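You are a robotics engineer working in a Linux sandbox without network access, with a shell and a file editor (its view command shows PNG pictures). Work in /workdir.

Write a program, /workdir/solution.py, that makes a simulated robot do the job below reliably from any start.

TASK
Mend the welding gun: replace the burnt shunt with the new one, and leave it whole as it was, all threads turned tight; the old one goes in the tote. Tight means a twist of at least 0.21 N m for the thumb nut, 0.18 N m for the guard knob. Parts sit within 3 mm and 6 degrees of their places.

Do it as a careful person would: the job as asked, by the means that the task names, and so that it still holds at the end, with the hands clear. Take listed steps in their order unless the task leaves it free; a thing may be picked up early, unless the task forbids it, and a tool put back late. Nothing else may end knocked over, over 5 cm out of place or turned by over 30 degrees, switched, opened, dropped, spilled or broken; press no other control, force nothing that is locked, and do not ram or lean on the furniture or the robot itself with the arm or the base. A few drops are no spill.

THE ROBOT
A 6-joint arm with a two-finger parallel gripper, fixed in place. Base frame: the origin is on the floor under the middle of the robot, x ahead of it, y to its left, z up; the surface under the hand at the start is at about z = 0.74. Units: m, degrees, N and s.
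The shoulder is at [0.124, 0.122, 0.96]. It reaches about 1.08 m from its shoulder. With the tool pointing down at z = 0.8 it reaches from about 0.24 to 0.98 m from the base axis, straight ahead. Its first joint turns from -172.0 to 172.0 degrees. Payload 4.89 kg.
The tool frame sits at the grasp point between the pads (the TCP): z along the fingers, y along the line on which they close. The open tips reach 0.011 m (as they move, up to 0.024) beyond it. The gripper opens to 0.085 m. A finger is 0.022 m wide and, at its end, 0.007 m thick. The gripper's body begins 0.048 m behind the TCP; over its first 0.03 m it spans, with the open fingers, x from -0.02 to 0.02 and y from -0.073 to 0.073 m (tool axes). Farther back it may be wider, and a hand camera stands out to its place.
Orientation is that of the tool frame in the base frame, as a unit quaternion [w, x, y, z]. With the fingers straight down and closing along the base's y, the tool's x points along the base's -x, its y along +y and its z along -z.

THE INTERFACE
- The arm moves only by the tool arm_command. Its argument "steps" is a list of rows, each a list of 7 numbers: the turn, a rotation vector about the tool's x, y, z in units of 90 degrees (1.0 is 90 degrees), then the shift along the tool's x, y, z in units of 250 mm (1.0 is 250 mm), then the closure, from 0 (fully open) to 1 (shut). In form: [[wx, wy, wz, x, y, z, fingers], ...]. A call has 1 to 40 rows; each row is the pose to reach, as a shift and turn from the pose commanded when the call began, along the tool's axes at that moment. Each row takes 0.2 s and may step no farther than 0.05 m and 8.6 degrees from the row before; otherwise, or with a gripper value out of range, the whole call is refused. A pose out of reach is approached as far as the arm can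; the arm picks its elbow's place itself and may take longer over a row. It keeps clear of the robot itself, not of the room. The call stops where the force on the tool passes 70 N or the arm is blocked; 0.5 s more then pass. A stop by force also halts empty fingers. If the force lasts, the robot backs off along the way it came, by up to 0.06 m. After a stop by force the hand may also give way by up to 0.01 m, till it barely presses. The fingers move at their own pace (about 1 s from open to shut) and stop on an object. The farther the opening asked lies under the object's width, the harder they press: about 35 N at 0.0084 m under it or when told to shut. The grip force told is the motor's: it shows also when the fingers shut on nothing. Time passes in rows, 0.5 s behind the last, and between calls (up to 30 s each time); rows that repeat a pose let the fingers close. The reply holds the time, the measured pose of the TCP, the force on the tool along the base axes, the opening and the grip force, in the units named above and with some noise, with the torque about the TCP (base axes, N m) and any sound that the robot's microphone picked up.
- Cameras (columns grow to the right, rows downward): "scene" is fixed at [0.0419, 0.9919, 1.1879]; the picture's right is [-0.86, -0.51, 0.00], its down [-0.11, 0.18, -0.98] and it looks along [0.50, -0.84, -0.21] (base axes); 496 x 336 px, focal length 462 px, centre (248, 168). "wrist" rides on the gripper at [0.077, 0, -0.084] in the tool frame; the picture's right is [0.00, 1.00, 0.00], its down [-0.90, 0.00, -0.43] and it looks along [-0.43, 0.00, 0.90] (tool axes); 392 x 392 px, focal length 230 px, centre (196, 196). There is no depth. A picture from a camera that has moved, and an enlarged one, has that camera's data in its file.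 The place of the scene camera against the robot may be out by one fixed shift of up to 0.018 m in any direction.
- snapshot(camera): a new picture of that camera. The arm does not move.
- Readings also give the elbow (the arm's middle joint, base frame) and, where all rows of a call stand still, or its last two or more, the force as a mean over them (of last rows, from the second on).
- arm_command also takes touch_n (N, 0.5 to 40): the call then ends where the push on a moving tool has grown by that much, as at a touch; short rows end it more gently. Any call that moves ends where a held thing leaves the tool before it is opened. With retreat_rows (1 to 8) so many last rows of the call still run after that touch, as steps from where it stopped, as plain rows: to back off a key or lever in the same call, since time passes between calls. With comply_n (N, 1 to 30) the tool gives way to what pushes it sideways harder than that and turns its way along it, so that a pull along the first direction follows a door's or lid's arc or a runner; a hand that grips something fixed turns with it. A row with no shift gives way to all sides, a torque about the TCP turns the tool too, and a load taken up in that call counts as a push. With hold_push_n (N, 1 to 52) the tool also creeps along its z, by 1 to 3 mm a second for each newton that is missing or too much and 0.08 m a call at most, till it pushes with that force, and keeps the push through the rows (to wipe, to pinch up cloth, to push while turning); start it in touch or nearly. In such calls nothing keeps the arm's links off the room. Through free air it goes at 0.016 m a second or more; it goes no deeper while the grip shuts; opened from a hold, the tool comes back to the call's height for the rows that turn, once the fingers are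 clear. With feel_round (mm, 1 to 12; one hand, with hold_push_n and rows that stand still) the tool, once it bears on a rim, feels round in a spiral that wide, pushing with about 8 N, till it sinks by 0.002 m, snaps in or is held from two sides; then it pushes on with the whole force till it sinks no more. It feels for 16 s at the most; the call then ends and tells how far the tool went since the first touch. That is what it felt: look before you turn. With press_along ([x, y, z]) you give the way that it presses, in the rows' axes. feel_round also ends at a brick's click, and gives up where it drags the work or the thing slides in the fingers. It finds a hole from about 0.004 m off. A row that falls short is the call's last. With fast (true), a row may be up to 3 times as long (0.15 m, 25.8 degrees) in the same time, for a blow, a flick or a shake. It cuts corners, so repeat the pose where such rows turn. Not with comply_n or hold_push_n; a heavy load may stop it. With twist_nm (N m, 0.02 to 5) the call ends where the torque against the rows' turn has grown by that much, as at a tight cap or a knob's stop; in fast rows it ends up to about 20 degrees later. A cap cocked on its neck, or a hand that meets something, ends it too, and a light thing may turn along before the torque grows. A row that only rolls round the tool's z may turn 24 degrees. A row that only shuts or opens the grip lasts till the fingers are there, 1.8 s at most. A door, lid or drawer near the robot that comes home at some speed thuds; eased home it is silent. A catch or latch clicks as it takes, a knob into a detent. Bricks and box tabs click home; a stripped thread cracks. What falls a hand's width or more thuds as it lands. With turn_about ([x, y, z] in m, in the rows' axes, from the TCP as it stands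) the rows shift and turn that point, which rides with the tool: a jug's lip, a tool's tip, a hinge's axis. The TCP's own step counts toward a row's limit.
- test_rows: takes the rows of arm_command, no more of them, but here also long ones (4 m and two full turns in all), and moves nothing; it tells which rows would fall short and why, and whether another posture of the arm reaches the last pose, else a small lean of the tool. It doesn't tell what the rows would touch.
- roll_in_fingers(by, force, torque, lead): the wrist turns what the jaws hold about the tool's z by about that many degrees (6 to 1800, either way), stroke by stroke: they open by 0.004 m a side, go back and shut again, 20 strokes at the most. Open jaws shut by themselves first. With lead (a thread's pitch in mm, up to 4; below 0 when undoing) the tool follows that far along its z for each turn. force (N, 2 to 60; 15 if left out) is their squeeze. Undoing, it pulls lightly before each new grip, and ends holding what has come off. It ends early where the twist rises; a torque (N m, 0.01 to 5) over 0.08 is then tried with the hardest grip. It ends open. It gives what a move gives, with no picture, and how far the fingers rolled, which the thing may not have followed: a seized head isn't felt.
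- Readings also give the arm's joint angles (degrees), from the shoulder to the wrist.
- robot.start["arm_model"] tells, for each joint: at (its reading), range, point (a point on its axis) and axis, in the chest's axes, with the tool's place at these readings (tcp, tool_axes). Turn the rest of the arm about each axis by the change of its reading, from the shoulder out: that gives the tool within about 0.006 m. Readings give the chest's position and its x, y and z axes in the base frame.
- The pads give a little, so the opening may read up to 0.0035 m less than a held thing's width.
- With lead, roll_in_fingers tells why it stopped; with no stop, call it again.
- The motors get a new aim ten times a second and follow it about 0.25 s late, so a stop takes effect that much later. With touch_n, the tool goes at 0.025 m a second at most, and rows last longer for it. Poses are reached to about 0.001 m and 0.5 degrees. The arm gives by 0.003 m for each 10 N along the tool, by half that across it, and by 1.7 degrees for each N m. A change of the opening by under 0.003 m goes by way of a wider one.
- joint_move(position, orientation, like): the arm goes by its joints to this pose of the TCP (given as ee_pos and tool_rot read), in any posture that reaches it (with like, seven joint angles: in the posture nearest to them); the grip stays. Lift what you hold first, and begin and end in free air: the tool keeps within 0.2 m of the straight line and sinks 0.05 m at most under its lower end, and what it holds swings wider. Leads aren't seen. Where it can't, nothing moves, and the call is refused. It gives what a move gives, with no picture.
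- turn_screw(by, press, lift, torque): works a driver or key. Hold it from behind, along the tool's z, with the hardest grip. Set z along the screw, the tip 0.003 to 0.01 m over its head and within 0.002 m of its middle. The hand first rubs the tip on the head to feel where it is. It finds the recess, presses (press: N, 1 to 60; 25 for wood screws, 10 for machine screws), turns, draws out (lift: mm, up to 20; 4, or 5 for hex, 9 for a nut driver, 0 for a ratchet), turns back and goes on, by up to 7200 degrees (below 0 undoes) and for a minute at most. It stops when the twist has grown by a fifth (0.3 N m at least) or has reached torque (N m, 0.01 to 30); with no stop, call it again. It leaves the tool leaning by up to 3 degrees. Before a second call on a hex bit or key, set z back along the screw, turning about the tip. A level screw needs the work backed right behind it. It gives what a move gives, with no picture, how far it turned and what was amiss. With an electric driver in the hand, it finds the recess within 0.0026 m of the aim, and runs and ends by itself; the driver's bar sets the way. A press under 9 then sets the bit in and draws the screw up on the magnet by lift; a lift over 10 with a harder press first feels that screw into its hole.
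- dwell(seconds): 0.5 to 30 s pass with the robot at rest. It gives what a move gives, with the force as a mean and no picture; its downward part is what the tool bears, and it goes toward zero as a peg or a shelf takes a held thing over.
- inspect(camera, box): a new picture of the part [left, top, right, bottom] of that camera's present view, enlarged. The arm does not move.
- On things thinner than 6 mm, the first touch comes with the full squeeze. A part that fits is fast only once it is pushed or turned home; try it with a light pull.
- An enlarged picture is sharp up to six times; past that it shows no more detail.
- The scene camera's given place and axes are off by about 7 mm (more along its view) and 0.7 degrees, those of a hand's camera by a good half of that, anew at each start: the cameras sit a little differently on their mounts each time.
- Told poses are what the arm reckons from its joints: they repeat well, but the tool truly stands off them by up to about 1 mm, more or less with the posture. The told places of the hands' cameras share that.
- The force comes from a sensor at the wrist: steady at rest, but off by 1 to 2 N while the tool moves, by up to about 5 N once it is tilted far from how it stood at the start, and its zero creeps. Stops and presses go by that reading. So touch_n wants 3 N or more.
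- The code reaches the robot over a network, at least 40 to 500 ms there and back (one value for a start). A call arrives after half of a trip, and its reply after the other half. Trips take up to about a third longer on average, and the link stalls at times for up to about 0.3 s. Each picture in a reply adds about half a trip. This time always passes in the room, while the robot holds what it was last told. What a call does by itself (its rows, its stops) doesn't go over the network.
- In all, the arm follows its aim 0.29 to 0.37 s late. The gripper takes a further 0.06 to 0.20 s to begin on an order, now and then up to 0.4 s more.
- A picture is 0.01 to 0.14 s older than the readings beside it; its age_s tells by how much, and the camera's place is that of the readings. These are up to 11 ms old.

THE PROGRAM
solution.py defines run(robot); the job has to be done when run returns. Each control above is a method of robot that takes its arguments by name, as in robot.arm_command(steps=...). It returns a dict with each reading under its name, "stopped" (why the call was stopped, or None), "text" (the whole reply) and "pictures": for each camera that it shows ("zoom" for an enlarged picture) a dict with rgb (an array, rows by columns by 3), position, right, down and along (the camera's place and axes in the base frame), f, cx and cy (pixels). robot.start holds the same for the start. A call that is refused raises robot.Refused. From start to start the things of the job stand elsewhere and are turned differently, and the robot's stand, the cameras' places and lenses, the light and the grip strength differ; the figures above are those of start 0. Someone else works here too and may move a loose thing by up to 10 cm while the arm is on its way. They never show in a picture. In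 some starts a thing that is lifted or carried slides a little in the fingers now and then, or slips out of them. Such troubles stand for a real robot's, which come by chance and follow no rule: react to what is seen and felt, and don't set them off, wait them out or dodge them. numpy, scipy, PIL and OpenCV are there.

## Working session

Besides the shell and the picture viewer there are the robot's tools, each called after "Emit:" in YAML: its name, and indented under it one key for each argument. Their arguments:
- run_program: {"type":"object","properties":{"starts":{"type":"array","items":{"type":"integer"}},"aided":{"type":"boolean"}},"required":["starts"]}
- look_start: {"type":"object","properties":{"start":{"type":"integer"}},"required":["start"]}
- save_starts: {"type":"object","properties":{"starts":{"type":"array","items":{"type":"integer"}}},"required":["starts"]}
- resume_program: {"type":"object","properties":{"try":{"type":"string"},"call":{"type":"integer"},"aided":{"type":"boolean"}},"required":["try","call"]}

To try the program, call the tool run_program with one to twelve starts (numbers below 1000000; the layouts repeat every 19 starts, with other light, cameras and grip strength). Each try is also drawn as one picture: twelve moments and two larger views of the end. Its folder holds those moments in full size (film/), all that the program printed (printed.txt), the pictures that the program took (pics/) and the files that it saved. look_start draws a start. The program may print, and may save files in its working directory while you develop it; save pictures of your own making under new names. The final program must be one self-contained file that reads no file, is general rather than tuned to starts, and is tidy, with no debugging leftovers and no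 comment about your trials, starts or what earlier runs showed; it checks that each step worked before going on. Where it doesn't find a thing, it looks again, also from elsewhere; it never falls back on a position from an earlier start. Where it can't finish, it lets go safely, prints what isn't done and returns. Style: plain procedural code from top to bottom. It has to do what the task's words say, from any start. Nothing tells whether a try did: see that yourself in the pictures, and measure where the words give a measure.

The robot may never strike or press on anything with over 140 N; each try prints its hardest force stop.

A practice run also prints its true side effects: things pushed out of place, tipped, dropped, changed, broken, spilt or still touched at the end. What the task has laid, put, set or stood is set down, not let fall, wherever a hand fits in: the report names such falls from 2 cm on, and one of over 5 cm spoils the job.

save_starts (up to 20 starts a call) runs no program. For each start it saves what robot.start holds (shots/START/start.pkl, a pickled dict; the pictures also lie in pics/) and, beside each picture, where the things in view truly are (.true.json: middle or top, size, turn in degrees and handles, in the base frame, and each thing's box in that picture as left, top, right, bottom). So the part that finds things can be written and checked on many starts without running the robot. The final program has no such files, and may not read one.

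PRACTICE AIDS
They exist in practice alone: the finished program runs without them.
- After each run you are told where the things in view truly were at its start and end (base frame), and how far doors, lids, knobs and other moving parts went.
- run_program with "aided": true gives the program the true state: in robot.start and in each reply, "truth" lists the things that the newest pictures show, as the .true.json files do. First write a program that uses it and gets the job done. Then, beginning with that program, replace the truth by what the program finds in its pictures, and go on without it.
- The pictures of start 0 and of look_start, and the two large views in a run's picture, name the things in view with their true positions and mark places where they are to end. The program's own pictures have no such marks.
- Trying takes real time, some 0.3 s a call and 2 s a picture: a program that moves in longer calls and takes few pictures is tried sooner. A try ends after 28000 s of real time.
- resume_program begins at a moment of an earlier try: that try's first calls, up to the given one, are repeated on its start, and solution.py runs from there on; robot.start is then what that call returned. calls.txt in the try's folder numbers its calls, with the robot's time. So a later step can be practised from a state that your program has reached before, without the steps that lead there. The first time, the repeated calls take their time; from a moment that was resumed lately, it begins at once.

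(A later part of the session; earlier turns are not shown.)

```bash
cd /workdir; sed -n 1,420p dev/main.py
```

```text
"""Mend the welding gun: take it apart, swap the shunt, and put it together again.

Poses are 4 x 4 matrices in the base frame. A part's frame is at the middle of its underside, x along
its length. The gun's frame is on the bench under the guard's middle, x toward the leaflet.
"""
from types import SimpleNamespace as Record

import cv2
import numpy as np
from numpy.linalg import inv, norm
from scipy.ndimage import maximum_filter1d
from scipy.optimize import differential_evolution, least_squares
from scipy.spatial.transform import Rotation

BENCH_Z = 0.74          # rough height of the bench; the true one is felt
FULL_OPENING = 0.085
FINGER_REACH = 0.0242   # of the shut fingertips beyond the TCP
CARRY_HEIGHT = 0.15     # above the bench; clears the knob and the guard's posts
FACET = 36              # degrees between the flats of a nut or washer
SWING = 150             # degrees that the wrist rolls to either side on a thread
TRIES = 12
DEBUG = False

# Obstacles in the gun's frame: x from, x to, y from, y to, top.
FIXTURES = [
    (-0.112, 0.130, -0.198, 0.196, 0.010),      # base plate
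    (0.020, 0.122, 0.060, 0.172, 0.088),        # transformer
    (-0.097, -0.033, 0.060, 0.175, 0.082),      # cylinder
    (-0.033, 0.020, 0.090, 0.145, 0.062),       # bridge between the two
    (-0.073, -0.057, -0.170, 0.060, 0.058),     # electrodes and piston rod
    (-0.078, 0.120, -0.195, -0.170, 0.070),     # curved arm with its hoses
    (0.060, 0.120, -0.170, -0.140, 0.070),
    (0.093, 0.120, -0.140, 0.060, 0.078),
    (-0.087, -0.043, -0.021, 0.021, 0.070),     # terminal blocks
    (0.043, 0.087, -0.021, 0.060, 0.070),
    (-0.071, -0.059, -0.006, 0.006, 0.098),     # studs
    (0.059, 0.071, -0.006, 0.006, 0.098),
    (-0.008, 0.008, -0.060, -0.044, 0.135),     # the guard's posts
    (-0.008, 0.008, 0.044, 0.060, 0.135),
    (0.160, 0.600, -0.300, 0.300, 0.090),       # room left for the leaflet, which leans back
    (0.200, 0.600, -0.300, 0.300, 0.270),
]
SEATED_SHUNT = [(-0.082, 0.082, -0.016, 0.016, 0.076), (-0.022, 0.022, -0.016, 0.016, 0.113)]
ROBOT_BODY = (-0.23, 0.23, -0.23, 0.23, 0.9)    # likewise, in the base frame
SHELF = (0.068, 0.105, 0.088)                   # the transformer's flat top, next to the rear stud
LANE = (-0.17, 0.0, 0.0)                        # the bench next to the front stud

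now = Record()          # the robot, its last reading, and all that is known of the work


class Setback(Exception):
    """A step did not work out."""


# ---------------------------------------------------------------- geometry

def pose(x=0.0, y=0.0, z=0.0, yaw=0.0):
    return nudge([x, y, z, 0.0, 0.0, np.radians(yaw)])


def nudge(values):
    """The pose for a shift and a rotation vector."""
    result = np.eye(4)
    result[:3, 3] = values[:3]
    result[:3, :3] = Rotation.from_rotvec(values[3:6]).as_matrix()
    return result


def turned(about_x=0.0, about_y=0.0):
    return nudge([0, 0, 0, *np.radians([about_x, about_y, 0])])


def pointing_down(x, y, z, yaw):
    return pose(x, y, z, yaw) @ np.diag([1.0, -1.0, -1.0, 1.0])


def raised(frame, height):
    return pose(z=height) @ frame


def apply(frame, points):
    return np.asarray(points) @ frame[:3, :3].T + frame[:3, 3]


def heading(frame):
    return np.degrees(np.arctan2(frame[1, 0], frame[0, 0]))


def tilt(frame):
    return np.degrees(np.arccos(min(1.0, abs(frame[2, 2]))))


def apart(a, b):
    return norm(a[:2, 3] - b[:2, 3])


def wrap(angle, period=360):
    return (angle + period / 2) % period - period / 2


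def lattice(xs, ys, zs):
    return np.stack(np.meshgrid(xs, ys, zs), -1).reshape(-1, 3)


# ---------------------------------------------------------------- the parts

def circle(x, y, radius, count):
    """Edge points as rows of x, y, outward normal x, y, and the height of the wall below."""
    angles = np.linspace(0, 2 * np.pi, count, endpoint=False)
    cos, sin = np.cos(angles), np.sin(angles)
    return np.column_stack([x + radius * cos, y + radius * sin, cos, sin, 0 * cos])


def sides(start, end, wall, count):
    """Edge points of a straight side (the part lies to its left) and of its three mirror images."""
    along = np.subtract(end, start) / norm(np.subtract(end, start))
    rows = np.array([[*point, along[1], -along[0], wall] for point in np.linspace(start, end, count)])
    return np.vstack([rows * [sx, sy, sx, sy, 1] for sx in (1, -1) for sy in (1, -1)])


def patches(frame, size):
    """Bits of a box's surface, as rows of a point and the normal there times half the bit's area."""
    rows = []
    for axis in range(3):
        ticks = [(np.arange(count) + 0.5) / count - 0.5 for count in np.ceil(np.divide(size, 0.015))]
        ticks[axis] = (-0.5, 0.5)
        points = apply(frame, lattice(*ticks) * size)
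        rows += [[*point, *frame[:3, axis] * np.prod(size) / size[axis] / len(points)] for point in points]
    return rows


def is_warm(rgb):
    return rgb[..., 0] > 1.1 * rgb[..., 2]


def is_yellow(rgb):
    return is_warm(rgb) & (rgb[..., 1] > 0.72 * rgb[..., 0]) & (rgb[..., 1] > 1.15 * rgb[..., 2])


def is_yellow_or_glaring(rgb):
    return is_yellow(rgb) | (rgb[..., :2].min(-1) > 245)


def is_red(rgb):
    return is_warm(rgb) & (rgb[..., 0] > 1.25 * rgb[..., 1])


def is_copper(rgb):
    return is_warm(rgb) & (rgb[..., 0] > 110)


def is_brass(rgb):
    return (rgb[..., 0] > 0.97 * rgb[..., 2]) & (rgb[..., 0] > 110)


def is_steel(rgb):
    return rgb[..., 2] > 1.03 * rgb[..., 0]


def is_grey(rgb):
    return (np.ptp(rgb, axis=-1) < 0.2 * rgb.max(-1) + 8) & (rgb.max(-1) < 170)


def is_dark(rgb):
    return rgb.max(-1) < 120


def is_brown(rgb):
    return is_dark(rgb) & is_warm(rgb) & (rgb[..., 0] < 3 * rgb[..., 2])


def make_kind(size, top, edges, face, colour, grasp=(0, 0, 0), width=0.0, turns=(0,), **more):
    """top: height of the edges; face: points on the coloured face; grasp: the TCP's x, height and yaw;
    width: the opening when gripped; turns: the yaws in which the part serves equally well;
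    skin: patches of its surface; handles: middle, closing line and width of grips for when it lies askew."""
    is_round = len(turns) > 2
    usual = {"pitch": 0.0, "grain": 100, "shut_to": 0.0, "flats": FULL_OPENING,
             "tint": colour,
             "handles": [((0, 0, top / 2), pose(yaw=yaw)[:3, 0], size[0]) for yaw in range(0, 180, 15)]}
    return Record(size=np.array(size), top=top, edges=np.vstack(edges), face=face[:, :2], colour=colour,
                  hold=inv(pointing_down(grasp[0], 0, *grasp[1:])), width=width, turns=turns,
                  is_round=is_round, cells=(0.0004, 0.001) if is_round else (0.002, 0.002), **{**usual, **more})


# pin: how far the stud stands above the seated part's underside; thread: the travel while it is engaged.
ANY_TURN = range(0, 360, 15)
KNOB = make_kind((0.035, 0.035, 0.023), 0.023, [circle(0, 0, 0.012, 72)], circle(0, 0, 0.0095, 32), is_grey,
                 (0, 0.028, 0), 0.033, ANY_TURN, pin=0.0115, pitch=0.001, thread=0.006, torque=0.38, grain=5)
NUT = make_kind((0.030, 0.030, 0.018), 0.018, [circle(0, 0, 0.0149, 72), circle(0, 0, 0.0041, 36)],
                circle(0, 0, 0.010, 16), is_brass,
                (0, 0.0265, 0), 0.0295, ANY_TURN, pin=0.012, pitch=0.00125, thread=0.0083, torque=0.42, flats=0.0293)
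WASHER = make_kind((0.031, 0.031, 0.010), 0.010, [circle(0, 0, 0.0155, 72), circle(0, 0, 0.0045, 36)],
                   circle(0, 0, 0.010, 16), is_steel, (0, 0.025, 0), 0.031, ANY_TURN, pin=0.022,
                   flats=0.0301, shut_to=0.024)
GUARD = make_kind((0.176, 0.132, 0.033), 0.033,
                  [sides((0.088, 0.002), (0.088, 0.026), 0.033, 6), sides((0.084, 0.028), (0.018, 0.028), 0.033, 12),
                   sides((0.014, 0.034), (0.014, 0.064), 0.002, 12), sides((0.012, 0.066), (0.001, 0.066), 0.002, 6)],
                  lattice(np.linspace(-0.08, 0.08, 9), (-0.02, 0, 0.02), 0), is_yellow_or_glaring,
                  (-0.028, 0.028, 0), 0.056, pin=0.014,
                  skin=np.vstack([patches(pose(z=0.0165), (0.176, 0.056, 0.033)),
                                  *[patches(pose(0, y, 0.032), (0.028, 0.038, 0.002)) for y in (-0.047, 0.047)]]),
                  handles=[((x, 0, 0.016), (0, 1, 0), 0.056) for x in (-0.03, 0.03, -0.06, 0.06)])
SHUNT_SHAPE = ((0.164, 0.032, 0.043), 0.006,
               [sides((0.082, 0.002), (0.082, 0.014), 0.006, 6), sides((0.080, 0.016), (0.038, 0.016), 0.006, 12),
                circle(0.065, 0, 0.0049, 20), circle(-0.065, 0, 0.0049, 20)],
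               lattice((-0.076, -0.054, -0.044, 0.044, 0.054, 0.076), (-0.01, 0, 0.01), 0))
SHUNT_BODY = {"skin": np.vstack([*[patches(pose(x, 0, 0.003), (0.066, 0.032, 0.006)) for x in (-0.049, 0.049)],
                                 *[patches(pose(z=0.021) @ turned(about_y=angle) @ pose(z=0.019), (0.013, 0.032, 0.006))
                                   for angle in np.linspace(-117, 117, 7)]]),
              "handles": [((0, 0, 0.024), (1, 0, 0), 0.044), ((0, 0, 0.034), (0, 1, 0), 0.032),
                          *[((x, 0, 0.003), line, width) for x in (-0.02, 0.02, -0.04, 0.04, -0.065, 0.065)
                            for line, width in [((0, 1, 0), 0.032), ((0, 0, 1), 0.006)][:1 + (abs(x) > 0.03)]]],
              "pin": 0.028}
NEW_SHUNT = make_kind(*SHUNT_SHAPE, is_copper, (0, 0.037, 90), 0.043, (0, 180), **SHUNT_BODY)
BURNT_SHUNT = make_kind(*SHUNT_SHAPE, is_dark, (0, 0.037, 90), 0.043, (0, 180), tint=is_brown, **SHUNT_BODY)
TOTE = make_kind((0.206, 0.106, 0.035), 0.035,
                 [sides((0.103, 0.004), (0.103, 0.050), 0.035, 10), sides((0.100, 0.053), (0.004, 0.053), 0.035, 18)],
                 lattice(np.linspace(-0.09, 0.09, 9), (-0.04, 0.04), 0), is_red)
TOTE_FLOOR = 0.004

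# Name, kind, and seat in the gun's frame.
PARTS = [
    ("knob", KNOB, (0, -0.052, 0.121)),
    ("guard", GUARD, (0, 0, 0.088)),
    ("front nut", NUT, (-0.065, 0, 0.086)),
    ("rear nut", NUT, (0.065, 0, 0.086)),
    ("front washer", WASHER, (-0.065, 0, 0.076)),
    ("rear washer", WASHER, (0.065, 0, 0.076)),
    ("burnt shunt", BURNT_SHUNT, (0, 0, 0.070)),
    ("new shunt", NEW_SHUNT, (0, 0, 0.070)),
    ("tote", TOTE, (0, 0, 0)),
]


def corners(kind):
    return lattice((-0.5, 0.5), (-0.5, 0.5), (0, 1)) * kind.size


# ---------------------------------------------------------------- moving the arm

def note(reading):
    w, x, y, z = reading["tool_rot"]
    now.reading = reading
    now.tool = nudge([*reading["ee_pos"], *Rotation.from_quat([x, y, z, w]).as_rotvec()])
    return reading


def command(rows, **options):
    """Run rows of turn (degrees) and shift (m); tell whether they were stopped."""
    steps = [[*(np.divide(row[:3], 90)), *(np.divide(row[3:], 0.25)), now.closure] for row in rows]
    stopped = note(now.robot.arm_command(steps=np.array(steps).tolist(), **options))["stopped"]
    if now.held is not None:
        if stopped:
            note(now.robot.arm_command(steps=[[0, 0, 0, 0, 0, 0, now.closure]] * 4))
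        if now.reading["opening"] < now.grip - 0.004:
            part, now.held = now.held, None
            part.place, part.lost = pose(*now.tool[:2, 3], now.gun[2, 3], heading(now.tool @ now.hold)), True
            set_opening(open_width(part.kind))
            command([[0, 0, 0, 0, 0, -0.003]] * 3)
            raise Setback(f"the {part.name} slipped out of the fingers")
    return bool(stopped)


def set_opening(width):
    now.closure = float(np.clip(1 - width / FULL_OPENING, 0, 1))
    command([[0] * 6])


def wrist_angle(tool):
    """The last joint's angle with the tool pointing down at this pose."""
    x, y = tool[:2, 3] - now.shoulder[:2]
    first_joint = np.degrees(np.arctan2(y, x) - np.arcsin(0.134 / max(np.hypot(x, y), 0.2)))
    return wrap(first_joint + 180 - heading(tool))


def spare_reach(tool):
    wrist = apply(tool, (0, 0, -0.242)) - now.shoulder
    return np.hypot(np.sqrt(0.815 ** 2 - wrist[2] ** 2) + 0.1, 0.127) - norm(wrist[:2])


def leaning(tool):
    """Far out, the hand leans about its closing line, by as little as leaves some reach to spare."""
    if spare_reach(tool) > 0.015:
        return tool
    return max((tool @ turned(about_y=angle) for angle in range(-30, 31, 3)),
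               key=lambda option: min(spare_reach(option), 0.015) - 0.0005 * tilt(option))


def within_reach(tool):
    outward = tool[:2, 3] - now.shoulder[:2]
    return pose(*(outward / norm(outward) * min(0.0, spare_reach(tool)))) @ tool


def move(goal, step=0.04, pivot=(0, 0, 0), **options):
    """Take the pivot straight to its place at the goal, rolling the way that the wrist's range allows."""
    for _ in range(5):
        start = now.tool
        roll_by = wrap(heading(goal) - heading(start))
        roll_by += 360 * round((now.reading["joint angles"][6] - roll_by - wrist_angle(goal)) / 360)
        lean = Rotation.from_matrix((pose(yaw=-roll_by) @ goal @ inv(start))[:3, :3]).as_rotvec()
        origin, shift = apply(start, pivot), apply(goal, pivot) - apply(start, pivot)
        count = 1 + int(max(norm(shift) / step, (abs(roll_by) + np.degrees(norm(lean))) / 8))
        limit = 20 if abs(roll_by) > 160 else 38
        rows = []
        for share in np.arange(1, min(count, limit) + 1) / count:
            between = pose(yaw=share * roll_by) @ nudge([0, 0, 0, *(share * lean)]) @ start
            between[:3, 3] = origin + share * shift - between[:3, :3] @ pivot
            relative = inv(start) @ between
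            rows.append([*Rotation.from_matrix(relative[:3, :3]).as_rotvec(degrees=True), *relative[:3, 3]])
        if command(rows + rows[-1:] * 2, **options):
            return True
        if count <= limit:
            break
    return False


def go(goal, **options):
    """A move that should meet nothing."""
    if move(within_reach(goal), **options):
        now.blocked.append(now.tool)
        raise Setback("the hand met something on its way")


def lower(goal):
    """Move gently toward the goal; tell whether something was touched."""
    return move(goal, step=0.002, touch_n=4)


def roll(angle, climb, **options):
    """Roll anticlockwise as seen from above while climbing."""
    count = 1 + int(abs(angle) / 23.5)
    rows = [[0, 0, -angle * share, 0, 0, -climb * share] for share in np.arange(1, count + 1) / count]
    return command(rows + rows[-1:], **options)


def carry_height(goal=None):
    """High enough for the guard's posts; a small part that stays on one side of them need only clear its stud."""
    part = now.held
    if part is None:
        return now.gun[2, 3] + CARRY_HEIGHT + FINGER_REACH
    if goal is not None and part.kind.is_round:
        sides = [(inv(now.gun) @ end)[0, 3] for end in (now.tool, goal)]
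        if min(sides) > 0.06 or max(sides) < -0.06:
            return part.seat[2, 3] + part.kind.pin + 0.007 + now.hold[2, 3]
    hang = now.tool[2, 3] - apply(now.tool @ now.hold, corners(part.kind))[:, 2].min()
    return now.gun[2, 3] + CARRY_HEIGHT + max(FINGER_REACH, hang)


def rise():
    if now.tool[2, 3] < carry_height() - 0.005:
        go(raised(now.tool, carry_height() - now.tool[2, 3]))


def travel(goal):
    """Go up, across on the side away from the leaflet, and gently down to the goal."""
    if apart(now.tool, goal) > 0.01 or abs(wrap(heading(goal) - heading(now.tool))) > 10:
        height = max(carry_height(goal), now.tool[2, 3], goal[2, 3])
        ends = [raised(end, height - end[2, 3]) for end in (now.tool, goal)]
        clear = [pose(*(now.gun[:2, 0] * min(0.0, 0.07 - (inv(now.gun) @ end)[0, 3]))) @ end for end in ends]
        for waypoint in (ends[0], *clear, ends[1]):
            if norm(within_reach(waypoint) - now.tool) > (0.004 if waypoint is ends[0] else 0.02):
                go(waypoint)
    if goal[2, 3] < min(carry_height(), now.tool[2, 3]) - 0.005:
        go(goal, step=0.005, touch_n=8)
    elif norm(within_reach(goal) - now.tool) > 0.003:
        go(goal)


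# ---------------------------------------------------------------- keeping clear

def hand_points(width):
    """Points on the underside of the fingers, knuckles, body, camera and wrist, in the tool's frame."""
    finger = width / 2 + np.array([0.0, 0.01])
    return np.vstack([lattice((-0.011, 0, 0.011), [*finger, *-finger], 0.022),
                      lattice(np.linspace(-0.015, 0.015, 4), np.linspace(-1, 1, 12) * (width / 2 + 0.035), -0.01),
                      lattice(np.linspace(-0.022, 0.022, 5), np.linspace(-0.075, 0.075, 14), -0.04),
                      lattice(np.linspace(-0.04, 0.04, 8), np.linspace(-0.06, 0.06, 11), -0.07),
                      lattice(np.linspace(0.05, 0.11, 6), np.linspace(-0.03, 0.03, 6), -0.06),
                      lattice((-0.05, 0.05), (-0.05, 0, 0.05), (-0.1, -0.15, -0.2, -0.25))])


def clearance(points, ignoring=(), fixtures=FIXTURES):
    """How far the points keep from the fixtures and the loose things; below zero where they intrude."""
    groups = [(now.gun, fixtures), (np.eye(4), [ROBOT_BODY])]
    for part in now.parts.values():
        if part.place is not None and not part.on_gun and part.name not in ignoring:
            x, y, top = part.kind.size
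            groups.append((part.place, [(-x / 2, x / 2, -y / 2, y / 2, top)]))
    least = 1.0
    for frame, boxes in groups:
        x, y, z = apply(inv(frame), points).T
        for x0, x1, y0, y1, top in boxes:
            least = min(least, np.max([x0 - x, x - x1, y0 - y, y - y1, z - top], axis=0).min())
    return least


def open_width(kind):
    return kind.width + 0.017


def open_for(part):
    if abs(now.reading["opening"] - open_width(part.kind)) > 0.003:
        rise()
        set_opening(open_width(part.kind))


def ease(part, place, tool, width):
    """How well this tool pose serves for the part at this place: by the hand's room, the wrist, and past mishaps."""
    level = apply(place, corners(part.kind))[:, 2].min() - now.gun[2, 3]
    fixtures = FIXTURES if part.name.endswith("shunt") else FIXTURES + SEATED_SHUNT
    fixtures = [box for box in fixtures if box[4] > level + 0.004 and norm((place - part.seat)[:3, 3]) > 0.01]
    room = clearance(apply(tool, hand_points(width)), (part.name, now.aside), fixtures)
    blocked = sum(apart(tool, old) < 0.02 and abs(wrap(heading(tool) - heading(old))) < 25 for old in now.blocked)
    wrist = abs(wrist_angle(tool))
    return (min(room, 3 * room, 0.01) + min(spare_reach(tool), 0.0) - 0.03 * blocked - (wrist > 165) - 1e-5 * wrist
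            - 2e-5 * abs(wrap(heading(tool) - now.work_yaw)))


def hand_pose(part, place, hold):
    """Of the tool poses that have the part at this place, the one with room for the hand."""
```

```bash
cd /workdir; sed -n 420,860p dev/main.py
```

```text
    """Of the tool poses that have the part at this place, the one with room for the hand."""
    return max((leaning(place @ pose(yaw=turn) @ inv(hold)) for turn in part.kind.turns),
               key=lambda tool: ease(part, place, tool, open_width(part.kind)))


def free_spot(part):
    """A place on the bench near the gun, within reach and with room all round; the lane is kept for washers."""
    outline = lattice(np.linspace(-0.5, 0.5, 9), np.linspace(-0.5, 0.5, 7), 0) * part.kind.size
    hand = apply(inv(part.kind.hold), hand_points(open_width(part.kind)))
    best, best_merit = None, -np.inf
    for x, y, _ in lattice(np.arange(-0.33, 0.3, 0.02), np.arange(-0.52, 0.53, 0.02), 0):
        place = pose(*apply(now.gun, (x, y, 0)), now.work_yaw)
        off_lane = np.hypot(x - LANE[0], y - LANE[1])
        merit = 1.5 * min(0.2, apart(place, now.parts["new shunt"].place)) - np.hypot(x, y)
        merit = -4 * off_lane if part.kind is WASHER else merit - (off_lane < 0.1 + part.kind.size[1] / 2)
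        merit -= sum(apart(place, tool) < 0.06 for tool in now.blocked)
        if (merit + 0.32 < best_merit or (x > 0.08 and abs(y) < 0.42)
                or spare_reach(raised(place @ inv(part.kind.hold), 0.05)) < 0.015):
            continue
        room = min(clearance(apply(place, outline), (part.name,)) - 0.012,
                   clearance(apply(place, hand), (part.name,)))
        if room > 0.008 and merit + 8 * min(room, 0.04) > best_merit:
            best, best_merit = place, merit + 8 * min(room, 0.04)
    if best is None:
        raise Setback(f"there is no room on the bench for the {part.name}")
    return best


# ---------------------------------------------------------------- seeing

def make_view(picture):
    told = np.eye(4)
    told[:3, :3] = Rotation.from_matrix(np.column_stack([picture[k] for k in ("right", "down", "along")])).as_matrix()
    told[:3, 3] = picture["position"]
    image = np.asarray(picture["rgb"], np.float32)
    return Record(told=told, camera=told, image=image, seen=np.ones(image.shape[:2], np.float32),
                  f=picture["f"], centre=np.array([picture["cx"], picture["cy"]]) - 0.5)


def project(view, points, camera=None):
    local = apply(inv(view.camera if camera is None else camera), points)
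    return view.centre + view.f * local[..., :2] / np.maximum(local[..., 2:], 1e-3)


def sample(image, pixels):
    x, y = np.moveaxis(np.clip(pixels, -1e4, 1e4).astype(np.float32), -1, 0)
    return cv2.remap(image, x, y, cv2.INTER_LINEAR)


def hide(view, points):
    hull = cv2.convexHull(np.clip(project(view, points), -1e4, 1e4).astype(np.int32))
    cv2.fillConvexPoly(view.seen, hull, 0.0)


def hand_view(picture, tool, opening):
    """A view from the wrist camera, with the hand masked out."""
    view = make_view(picture)
    view.camera = view.told @ now.camera_error
    half, tip = opening / 2, FINGER_REACH - 2.4 * max(0.0, opening - 0.012) ** 2
    finger = lattice((-0.012, 0.012), (half, half + 0.012), (tip, tip - 0.04))
    knuckle = np.vstack([lattice((-0.012, 0.012), (half + 0.002, half + 0.038), tip - 0.041),
                         lattice(0.012, (0.4 * half, 0.09), -0.06)])
    palm = lattice((-0.02, 0.02), (0, 0.02), (-0.048, -0.08))
    for points in (finger, knuckle, palm):
        for side in (1, -1):
            hide(view, apply(tool, points * [1, side, 1]))
    return view


def look(at=None, radius=0.0):
    """A new wrist view, enlarged round the point `at` if one is given."""
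    if at is None:
        picture = now.robot.snapshot(camera="wrist")["pictures"]["wrist"]
    else:
        camera = now.tool @ now.mount @ now.camera_error
        size = now.lens.image.shape[0]
        half = min(size / 2, now.lens.f * radius / apply(inv(camera), at)[2])
        middle = np.clip(project(now.lens, at, camera), half, size - half)
        box = [int(value) for value in (*(middle - half), *(middle + half))]
        picture = now.robot.inspect(camera="wrist", box=box)["pictures"]["zoom"]
    now.tool = make_view(picture).told @ inv(now.mount)
    return hand_view(picture, now.tool, now.reading["opening"])


def trace(view, kind, place, reach):
    """Search across the outline, up to reach pixels, for the picture's edges.

    Gives the model points that met one, the pixels and normals there, and how many points are in view.
    """
    xy, outward, wall = kind.edges[:, :2], kind.edges[:, 2:4], kind.edges[:, 4]
    facing = ((apply(inv(place), view.camera[:3, 3])[:2] - xy) * outward).sum(1) > 0
    points = np.column_stack([xy, kind.top - wall * facing])
    pixels = project(view, apply(place, points))
    along = project(view, apply(place, points + 1e-4 * np.column_stack([-outward[:, 1], outward[:, 0], 0 * wall])))
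    normals = (along - pixels)[:, ::-1] * [1, -1] / np.maximum(norm(along - pixels, axis=1, keepdims=True), 1e-9)
    offsets = np.arange(-reach - 1, reach + 1.01, 0.25)
    lines = pixels[:, None] + offsets[:, None] * normals[:, None]
    profile = sample(cv2.GaussianBlur(view.image, (0, 0), 0.7), lines)
    slope, offsets = norm(profile[:, 4:] - profile[:, :-4], axis=2), offsets[2:-2]
    crests = slope * (slope >= maximum_filter1d(slope, 9, axis=1))
    crests[:, [0, -1]] = 0.0
    peak = np.argmax(crests / (crests + 20) * np.exp(-(offsets / reach) ** 2), axis=1)
    strength = crests[np.arange(len(peak)), peak]
    weights = np.clip(slope - 0.6 * strength[:, None], 0, None) * (abs(offsets - offsets[peak, None]) < 1.8)
    found = pixels + normals * ((weights @ offsets) / (weights.sum(1) + 1e-9))[:, None]
    visible = sample(view.seen, lines[:, len(offsets) // 2 - 4:len(offsets) // 2 + 9]).min(1) > 0.99
    good = visible & (strength > 4)
    return points[good], found[good], normals[good], visible.sum()


def misfit(view, place, traced, camera=None):
    points, found, normals, _ = traced
    return ((project(view, apply(place, points), camera) - found) * normals).sum(1)


def pixels_per_metre(view, place):
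    return view.f / max(apply(inv(view.camera), place[:3, 3])[2], 0.03)


def refine(view, kind, place, free):
    """Fit the outline to the picture; also give the shares of it that lie on edges and that are in view.

    A part lying level may shift and yaw; a free one may also rise and tilt.
    """
    spread = np.array([0.01, 0.01, 0.01, 0.1, 0.1, 0.1])
    loose = np.array([True, True, free, free, free, not kind.is_round])
    scale = pixels_per_metre(view, place)
    tolerance = max(0.8, 0.0004 * scale)
    face = raised(np.eye(4), kind.top)

    def moved(values):
        change = np.zeros(6)
        change[loose] = values * spread[loose]
        return place @ face @ nudge(change) @ inv(face)

    values = np.zeros(loose.sum())
    for reach in np.linspace(max(3.0, 2.0 * kind.cells[1] * scale), 2 * tolerance, 4):
        traced = trace(view, kind, moved(values), reach)
        if len(traced[0]) < 0.25 * len(kind.edges):
            return place, 0.0, 0.0
        values = least_squares(lambda v: np.append(misfit(view, moved(v), traced), v), values,
                               loss="cauchy", f_scale=reach / 4).x
    on_edges = np.sum(abs(misfit(view, moved(values), traced)) < tolerance)
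    return moved(values), on_edges / traced[3], traced[3] / len(kind.edges)


def candidates(view, kind, near, radius, swing):
    """The likeliest level places within radius and swing (degrees) of `near`, by outline and colour."""
    cell = float(np.clip(1.5 / pixels_per_metre(view, near), *kind.cells))
    margin = int(norm(kind.size[:2]) / 2 / cell) + 2
    span = int(radius / cell)
    axis = np.arange(-span - margin, span + margin + 1) * cell
    level = pose(*near[:3, 3], heading(near))
    pixels = project(view, apply(level, lattice(axis, axis, kind.top))).reshape(len(axis), len(axis), 2)
    blur = max(0.5, 0.5 * cell * pixels_per_metre(view, near))
    flat = sample(cv2.GaussianBlur(view.image, (0, 0), blur), pixels)
    seen = cv2.erode(sample(view.seen, pixels), np.ones((5, 5))) > 0.99
    slope = (cv2.Sobel(flat, -1, 1, 0) + 1j * cv2.Sobel(flat, -1, 0, 1)) / 8
    doubled = (slope ** 2).sum(-1)      # the doubled angle makes light-to-dark and dark-to-light alike
    smooth = 1 / (1 + abs(doubled) / kind.grain ** 2)
    doubled /= abs(doubled) + (1 + 0.025 * flat.mean(-1)) ** 2
    features = np.dstack([doubled.real, doubled.imag, kind.colour(flat) * smooth]).astype(np.float32)
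    features[~seen] = 0.0

    yaws = [0] if kind.is_round else np.arange(-swing, swing + 1, 2.5)
    best = np.full((2 * span + 1, 2 * span + 1), -1.0)
    best_yaw = np.zeros_like(best)
    for yaw in yaws:
        turn = np.exp(1j * np.radians(yaw))
        normal = (kind.edges[:, 2:4] @ [1, 1j] * turn) ** 2
        template = np.zeros((2 * margin + 1, 2 * margin + 1, 3), np.float32)
        for channel, (points, weight) in enumerate([(kind.edges, 0.7 * normal.real), (kind.edges, 0.7 * normal.imag),
                                                    (kind.face, 0.3)]):
            spots = points[:, :2] @ [1, 1j] * turn / cell + margin * (1 + 1j)
            np.add.at(template, (np.rint(spots.imag).astype(int), np.rint(spots.real).astype(int), channel),
                      weight / len(points))
        score = cv2.matchTemplate(features, template, cv2.TM_CCORR)
        best_yaw[score > best] = yaw
        best = np.maximum(best, score)

    places = []
    for _ in range(4):
        _, score, _, (column, row) = cv2.minMaxLoc(best)
        if score > (0.4 if kind.is_round else 0.3):
            places.append((score, level @ pose((column - span) * cell, (row - span) * cell, 0,
                                               best_yaw[row, column])))
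        cv2.circle(best, (column, row), 5 if kind.is_round else 10, -1.0, -1)
    return places


def find(view, part, near, radius, swing=90, lifts=(0.0,)):
    """The part's place in this view, or None. With several lifts to try, its height and tilt are measured too."""
    kind = part.kind
    others = [other.place for other in now.parts.values()
              if other.kind.is_round and not other.on_gun and other is not part and other is not now.held]
    found = [candidate for lift in lifts for candidate in candidates(view, kind, raised(near, lift), radius, swing)]
    best, best_merit = None, np.interp(radius, (0.012, 0.2), (1.2, 1.5))
    for score, guess in sorted(found, key=lambda candidate: -candidate[0])[:6]:
        if kind.is_round and not part.on_gun and any(norm((guess - other)[:3, 3]) < 0.015 for other in others):
            continue
        place, support, in_view = refine(view, kind, guess, len(lifts) > 1)
        if in_view > (0.55 if kind.is_round else 0.4) and min(1.0, score / in_view) + support > best_merit:
            best, best_merit = place, min(1.0, score / in_view) + support
    return best


def look_closely(part, near, radius, lifts=(0.0,)):
    """Find a part that is expected within radius of a place close under the hand."""
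    if part.kind.is_round:
        view = look(apply(near, (0, 0, part.kind.top)), radius + 0.022)
    else:
        view = look()
    if now.held is not None and now.held is not part:
        hide(view, apply(now.tool @ now.hold, corners(now.held.kind)))
    return find(view, part, near, radius, 20, lifts)


def seek(part, looks=7):
    """Look for a thing on the bench: from above where it was last seen, then from higher up and round about."""
    last = apply(inv(now.gun), part.place[:3, 3])
    near = pose(*part.place[:2, 3], now.gun[2, 3], heading(part.place))
    for dx, dy, height in [(0, 0, 0.21), (0, 0, 0.32), (-0.12, 0.15, 0.3), (-0.12, -0.15, 0.3),
                           (0.1, -0.2, 0.32), (0.1, 0.2, 0.32), (-0.2, 0, 0.3)][:looks]:
        x = last[0] + dx if height > 0.31 else min(last[0] + dx, 0.07)
        travel(leaning(pointing_down(*apply(now.gun, (x, last[1] + dy, height)), now.work_yaw)))
        view = look()
        if now.held is not None:
            hide(view, apply(now.tool @ now.hold, corners(now.held.kind)))
        place = find(view, part, near, 1.2 * height)
        if place is not None:
            part.place = place
            return True
    return False


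def overview(ends):
    """Four views from high above, in a zigzag along the way between two points."""
    middle = pose(*ends.mean(0)[:2], now.gun[2, 3], now.work_yaw)
    half = 0.1 + abs(apply(inv(middle), ends[0])[1])
    views = []
    for x, y in zip((-0.05, 0.03, -0.05, 0.03), np.linspace(-half, half, 4)):
        travel(middle @ pointing_down(x, y, 0.35, 0))
        views.append(look())
    return views


def picture_way(part, place, destination):
    """Picture the way that a part is about to go, so as to see where it ends up should it fall."""
    open_for(part)
    ends = np.array([place[:3, 3], destination[:3, 3]])
    return Record(ends=ends, place=place, views=overview(ends))


def evidence(part, old, new):
    """How much each pixel of the new view, unlike the old, seems to show the part: from 0 to 1."""
    rows, columns = np.indices(new.seen.shape)
    rays = np.dstack([(np.dstack([columns, rows]) - new.centre) / new.f, np.ones(rows.shape)])
    pixels = project(old, apply(new.camera, 0.42 * rays))
    was = sample(old.image, pixels)
    new.seen *= sample(old.seen, pixels) > 0.99
    present = new.image * np.median(was[new.seen > 0] / (new.image[new.seen > 0] + 1))
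    low, high = cv2.erode(was, np.ones((3, 3))), cv2.dilate(was, np.ones((3, 3)))
    surely, or_shadow = (np.maximum(present - high, shade * low - present).max(-1) for shade in (0.75, 1.0))
    changed = np.float32(0.75 * np.clip(surely / 20 - 0.25, 0, 1) + 0.25 * np.clip(or_shadow / 25 - 0.2, 0, 1))
    outline = project(new, apply(part.memory.place, corners(part.kind) * [1.1, 1.1, 1]))
    cv2.fillConvexPoly(changed, cv2.convexHull(outline.astype(np.int32)), float(not part.kind.is_round))
    return changed * new.seen * (part.kind.is_round or part.kind.tint(new.image))


def likely_points(part, views, maps):
    """The points, likeliest first, on which the evidence of the views agrees."""
    axis, heights = np.arange(-0.4, 0.4, 0.003), np.arange(0.005, 0.15, 0.005)
    grid = (lattice(axis, axis, heights) + [*part.memory.ends.mean(0)[:2], now.gun[2, 3]]).reshape(len(axis), -1, 3)
    blur = 4 if part.kind.is_round else 12
    score = sum(np.sqrt(sample(cv2.GaussianBlur(shown, (0, 0), blur), project(view, grid)))
                for view, shown in zip(views, maps))
    points = []
    while score.max() > 1.0 and len(points) < 3:
        points.append(grid[np.unravel_index(np.argmax(score), score.shape)])
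        score[norm(grid[..., :2] - points[-1][:2], axis=-1) < 0.03] = 0.0
    return points


def fit_silhouettes(kind, views, maps, point):
    """The pose, any way up, in which the part's shape covers the most of its silhouettes and the least beside."""
    fields = []
    for view, shown in zip(views, maps):
        mask = cv2.morphologyEx(np.uint8(shown > 0.4), cv2.MORPH_OPEN, np.ones((2, 2)), anchor=(0, 0))
        outside = cv2.distanceTransform(1 - mask, cv2.DIST_L2, 3)
        fields.append(view.seen * (1.7 / (outside + 1) - 0.7))
    middle = np.array([0, 0, kind.size[2] / 2])

    def cost(values):
        turns = Rotation.from_euler("xyz", values[3:].T, degrees=True).as_matrix()
        points = values[:3].T[:, None] + (kind.skin[:, :3] - middle) @ turns.transpose(0, 2, 1)
        covered = 0.0
        for view, field in zip(views, fields):
            sight = (view.camera[:3, 3] - point) / norm(view.camera[:3, 3] - point)
            covered += (abs(sight @ turns @ kind.skin[:, 3:].T) * sample(field, project(view, points))).sum(1)
        return np.clip(now.gun[2, 3] - points[..., 2].min(1), 0, None) - covered

    bounds = [*np.add.outer(point[:2], (-0.07, 0.07)), now.gun[2, 3] + np.array([0.01, 0.16]),
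              (-180, 180), (-60, 60), (-20, 200)]
    fits = [differential_evolution(cost, bounds, popsize=30, maxiter=150, tol=0.001, seed=seed, polish=False,
                                   vectorized=True, updating="deferred") for seed in range(6)]
    best = min(fits, key=lambda result: result.fun).x
    if DEBUG: print(sorted((round(float(f.fun) * 1e3, 1), round(f.x[3])) for f in fits))
    return nudge([*best[:3], *Rotation.from_euler("xyz", best[3:], degrees=True).as_rotvec()]) @ pose(*-middle)


def locate(part):
    """Guesses, likeliest first, at the pose of a part that has fallen."""
    open_for(part)
    views = overview(part.memory.ends)
    maps = [evidence(part, old, new) for old, new in zip(part.memory.views, views)]
    points = likely_points(part, views, maps)
    if part.kind.is_round:
        return [pose(*point, now.work_yaw) @ pose(z=-part.kind.top / 2) for point in points]
    return [fit_silhouettes(part.kind, views, maps, point) for point in points[:1]]


def level_place(part, guess):
    """Look down on a guessed place; give the part's own if it lies level there, else None."""
    near = pose(*guess[:3, 3], heading(guess))
    station = near[:2, 3] - 0.05 * pose(yaw=now.work_yaw)[:2, 0]
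    travel(leaning(pointing_down(*station, now.gun[2, 3] + 0.22, now.work_yaw)))
    place = look_closely(part, near, 0.025, (-0.012, -0.006, 0.0, 0.006, 0.012))
    if place is None or tilt(place) > (10 if part.kind.is_round else 15):
        return None
    levels = now.gun[2, 3] + np.array([0.0] + [box[4] for box in FIXTURES + SEATED_SHUNT])
    level = levels[np.argmin(abs(levels - place[2, 3]))]
    return pose(*place[:2, 3], level if abs(level - place[2, 3]) < 0.004 else place[2, 3], heading(place))


# ---------------------------------------------------------------- finding the gun

def gun_from_scene():
    """Where the fixed camera sees the most yellow at the guard's height, within the arm's reach."""
    view = make_view(now.robot.snapshot(camera="scene")["pictures"]["scene"])
    axis = np.arange(-0.9, 0.9, 0.005)
    grid = lattice(axis, axis, BENCH_Z + 0.11).reshape(len(axis), len(axis), 3)
    rgb = sample(view.image, project(view, grid))
    yellow = is_yellow(rgb) * (rgb[..., 1] - rgb[..., 2])
    yellow = cv2.GaussianBlur(yellow * (abs(norm(grid[..., :2], axis=2) - 0.65) < 0.25), (0, 0), 8)
    return grid[np.unravel_index(np.argmax(yellow), yellow.shape)][:2]


def find_gun():
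    """Find the guard with the wrist camera; the teal transformer tells which way round the gun stands."""
    guard = now.parts["guard"]
    x, y = gun_from_scene()
    ahead = np.degrees(np.arctan2(*now.robot.start["ee_pos"][1::-1]))
    stations = [(np.hypot(x, y) - 0.03, np.degrees(np.arctan2(y, x)))]
    stations += [(0.6, ahead + side) for side in (0, 30, -30, 60, -60)]
    for distance, bearing in stations:
        go(pose(yaw=bearing) @ pointing_down(distance, 0, BENCH_Z + 0.36, 180))
        view = look()
        place = find(view, guard, pose(*now.tool[:2, 3], BENCH_Z + guard.offset[2]), 0.3, lifts=(-0.004, 0.004))
        if place is not None:
            place = pose(*place[:2, 3], BENCH_Z + guard.offset[2], heading(place))

            def teal(gun):
                top = lattice(np.linspace(0.03, 0.11, 9), np.linspace(0.07, 0.16, 9), SHELF[2])
                return np.mean(sample(view.image, project(view, apply(gun, top))[None]) @ [-1, 2, -1])

            set_gun(max((place @ pose(z=-guard.offset[2], yaw=turn) for turn in (0, 180)), key=teal))
            return
    raise Setback("the gun is nowhere to be seen")


def set_gun(gun):
    now.gun = gun
    now.work_yaw = min((heading(gun), heading(gun) + 180), key=lambda yaw: abs(wrist_angle(pose(*gun[:3, 3], yaw))))
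    for part in now.parts.values():
        part.seat = pose(*apply(gun, part.offset), now.work_yaw)
        if part.on_gun:
            part.place = part.seat


def feel_height():
    """Touch the guard's top to learn the true height of the work."""
    set_opening(0.008)
    top = now.parts["guard"].offset[2] + GUARD.top
    touch = pointing_down(*apply(now.gun, (-0.045, 0, top + FINGER_REACH)), now.work_yaw)
    travel(raised(touch, 0.035))
    if not lower(raised(touch, -0.03)):
        raise Setback("the guard was not felt")
    set_gun(raised(now.gun, now.tool[2, 3] - touch[2, 3]))
    rise()
    set_opening(FULL_OPENING)


def calibrate():
    """Fit the wrist camera's error and the gun's place to the guard's outline in views from all round."""
    guard = now.parts["guard"]
    views, mounts = [], []
    for station in [(0, 0, 0.23, -90), (0, 0, 0.23, 90), (0, 0, 0.23, 0), (0, 0, 0.185, 0),
                    (0.1, 0.25, 0.38, 0), (0.1, -0.25, 0.38, 0)]:
        travel(pose(*now.gun[:3, 3], now.work_yaw) @ pointing_down(*station))
        tool = now.tool
        views.append(look())
        mounts.append(inv(tool) @ views[-1].told)
    now.mount[:3, 3] = np.mean(mounts, axis=0)[:3, 3]
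    now.mount[:3, :3] = Rotation.from_matrix(np.array(mounts)[:, :3, :3]).mean().as_matrix()

    def unpack(values):
        return now.camera_error @ nudge(values[:6] / 1000), pose(values[6] / 1000, values[7] / 1000, 0, values[8] / 10)

    def misfits(values):
        error, change = unpack(values)
        return np.concatenate([misfit(view, guard.seat @ change, edges, view.told @ error)
                               for view, edges in zip(views, traced)])

    values = np.zeros(9)
    for reach in (16, 10, 6, 3, 2, 2):
        error, change = unpack(values)
        for view in views:
            view.camera = view.told @ error
        traced = [trace(view, GUARD, guard.seat @ change, reach) for view in views]
        values = least_squares(misfits, values, loss="cauchy", f_scale=reach / 6).x
    if np.sum(abs(misfits(values)) < 0.8) < 0.5 * len(views) * len(GUARD.edges):
        raise Setback("the guard's outline does not fit the pictures")
    now.camera_error, change = unpack(values)
    set_gun(guard.seat @ change @ inv(guard.seat) @ now.gun)
    return views[-2:]


def survey():
    """Find the gun, the new shunt and the tote."""
    find_gun()
    feel_height()
    views = calibrate()
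    for part, side in ((now.parts["tote"], -0.3), (now.parts["new shunt"], 0.3)):
        found = [find(view, part, now.gun, 0.55) for view in views]
        found = [place for place in found if place is not None]
        part.place = found[0] if found else now.gun @ pose(y=side)
        if not found and not seek(part):
            raise Setback(f"the {part.name} is nowhere to be seen")


# ---------------------------------------------------------------- taking and setting down
```

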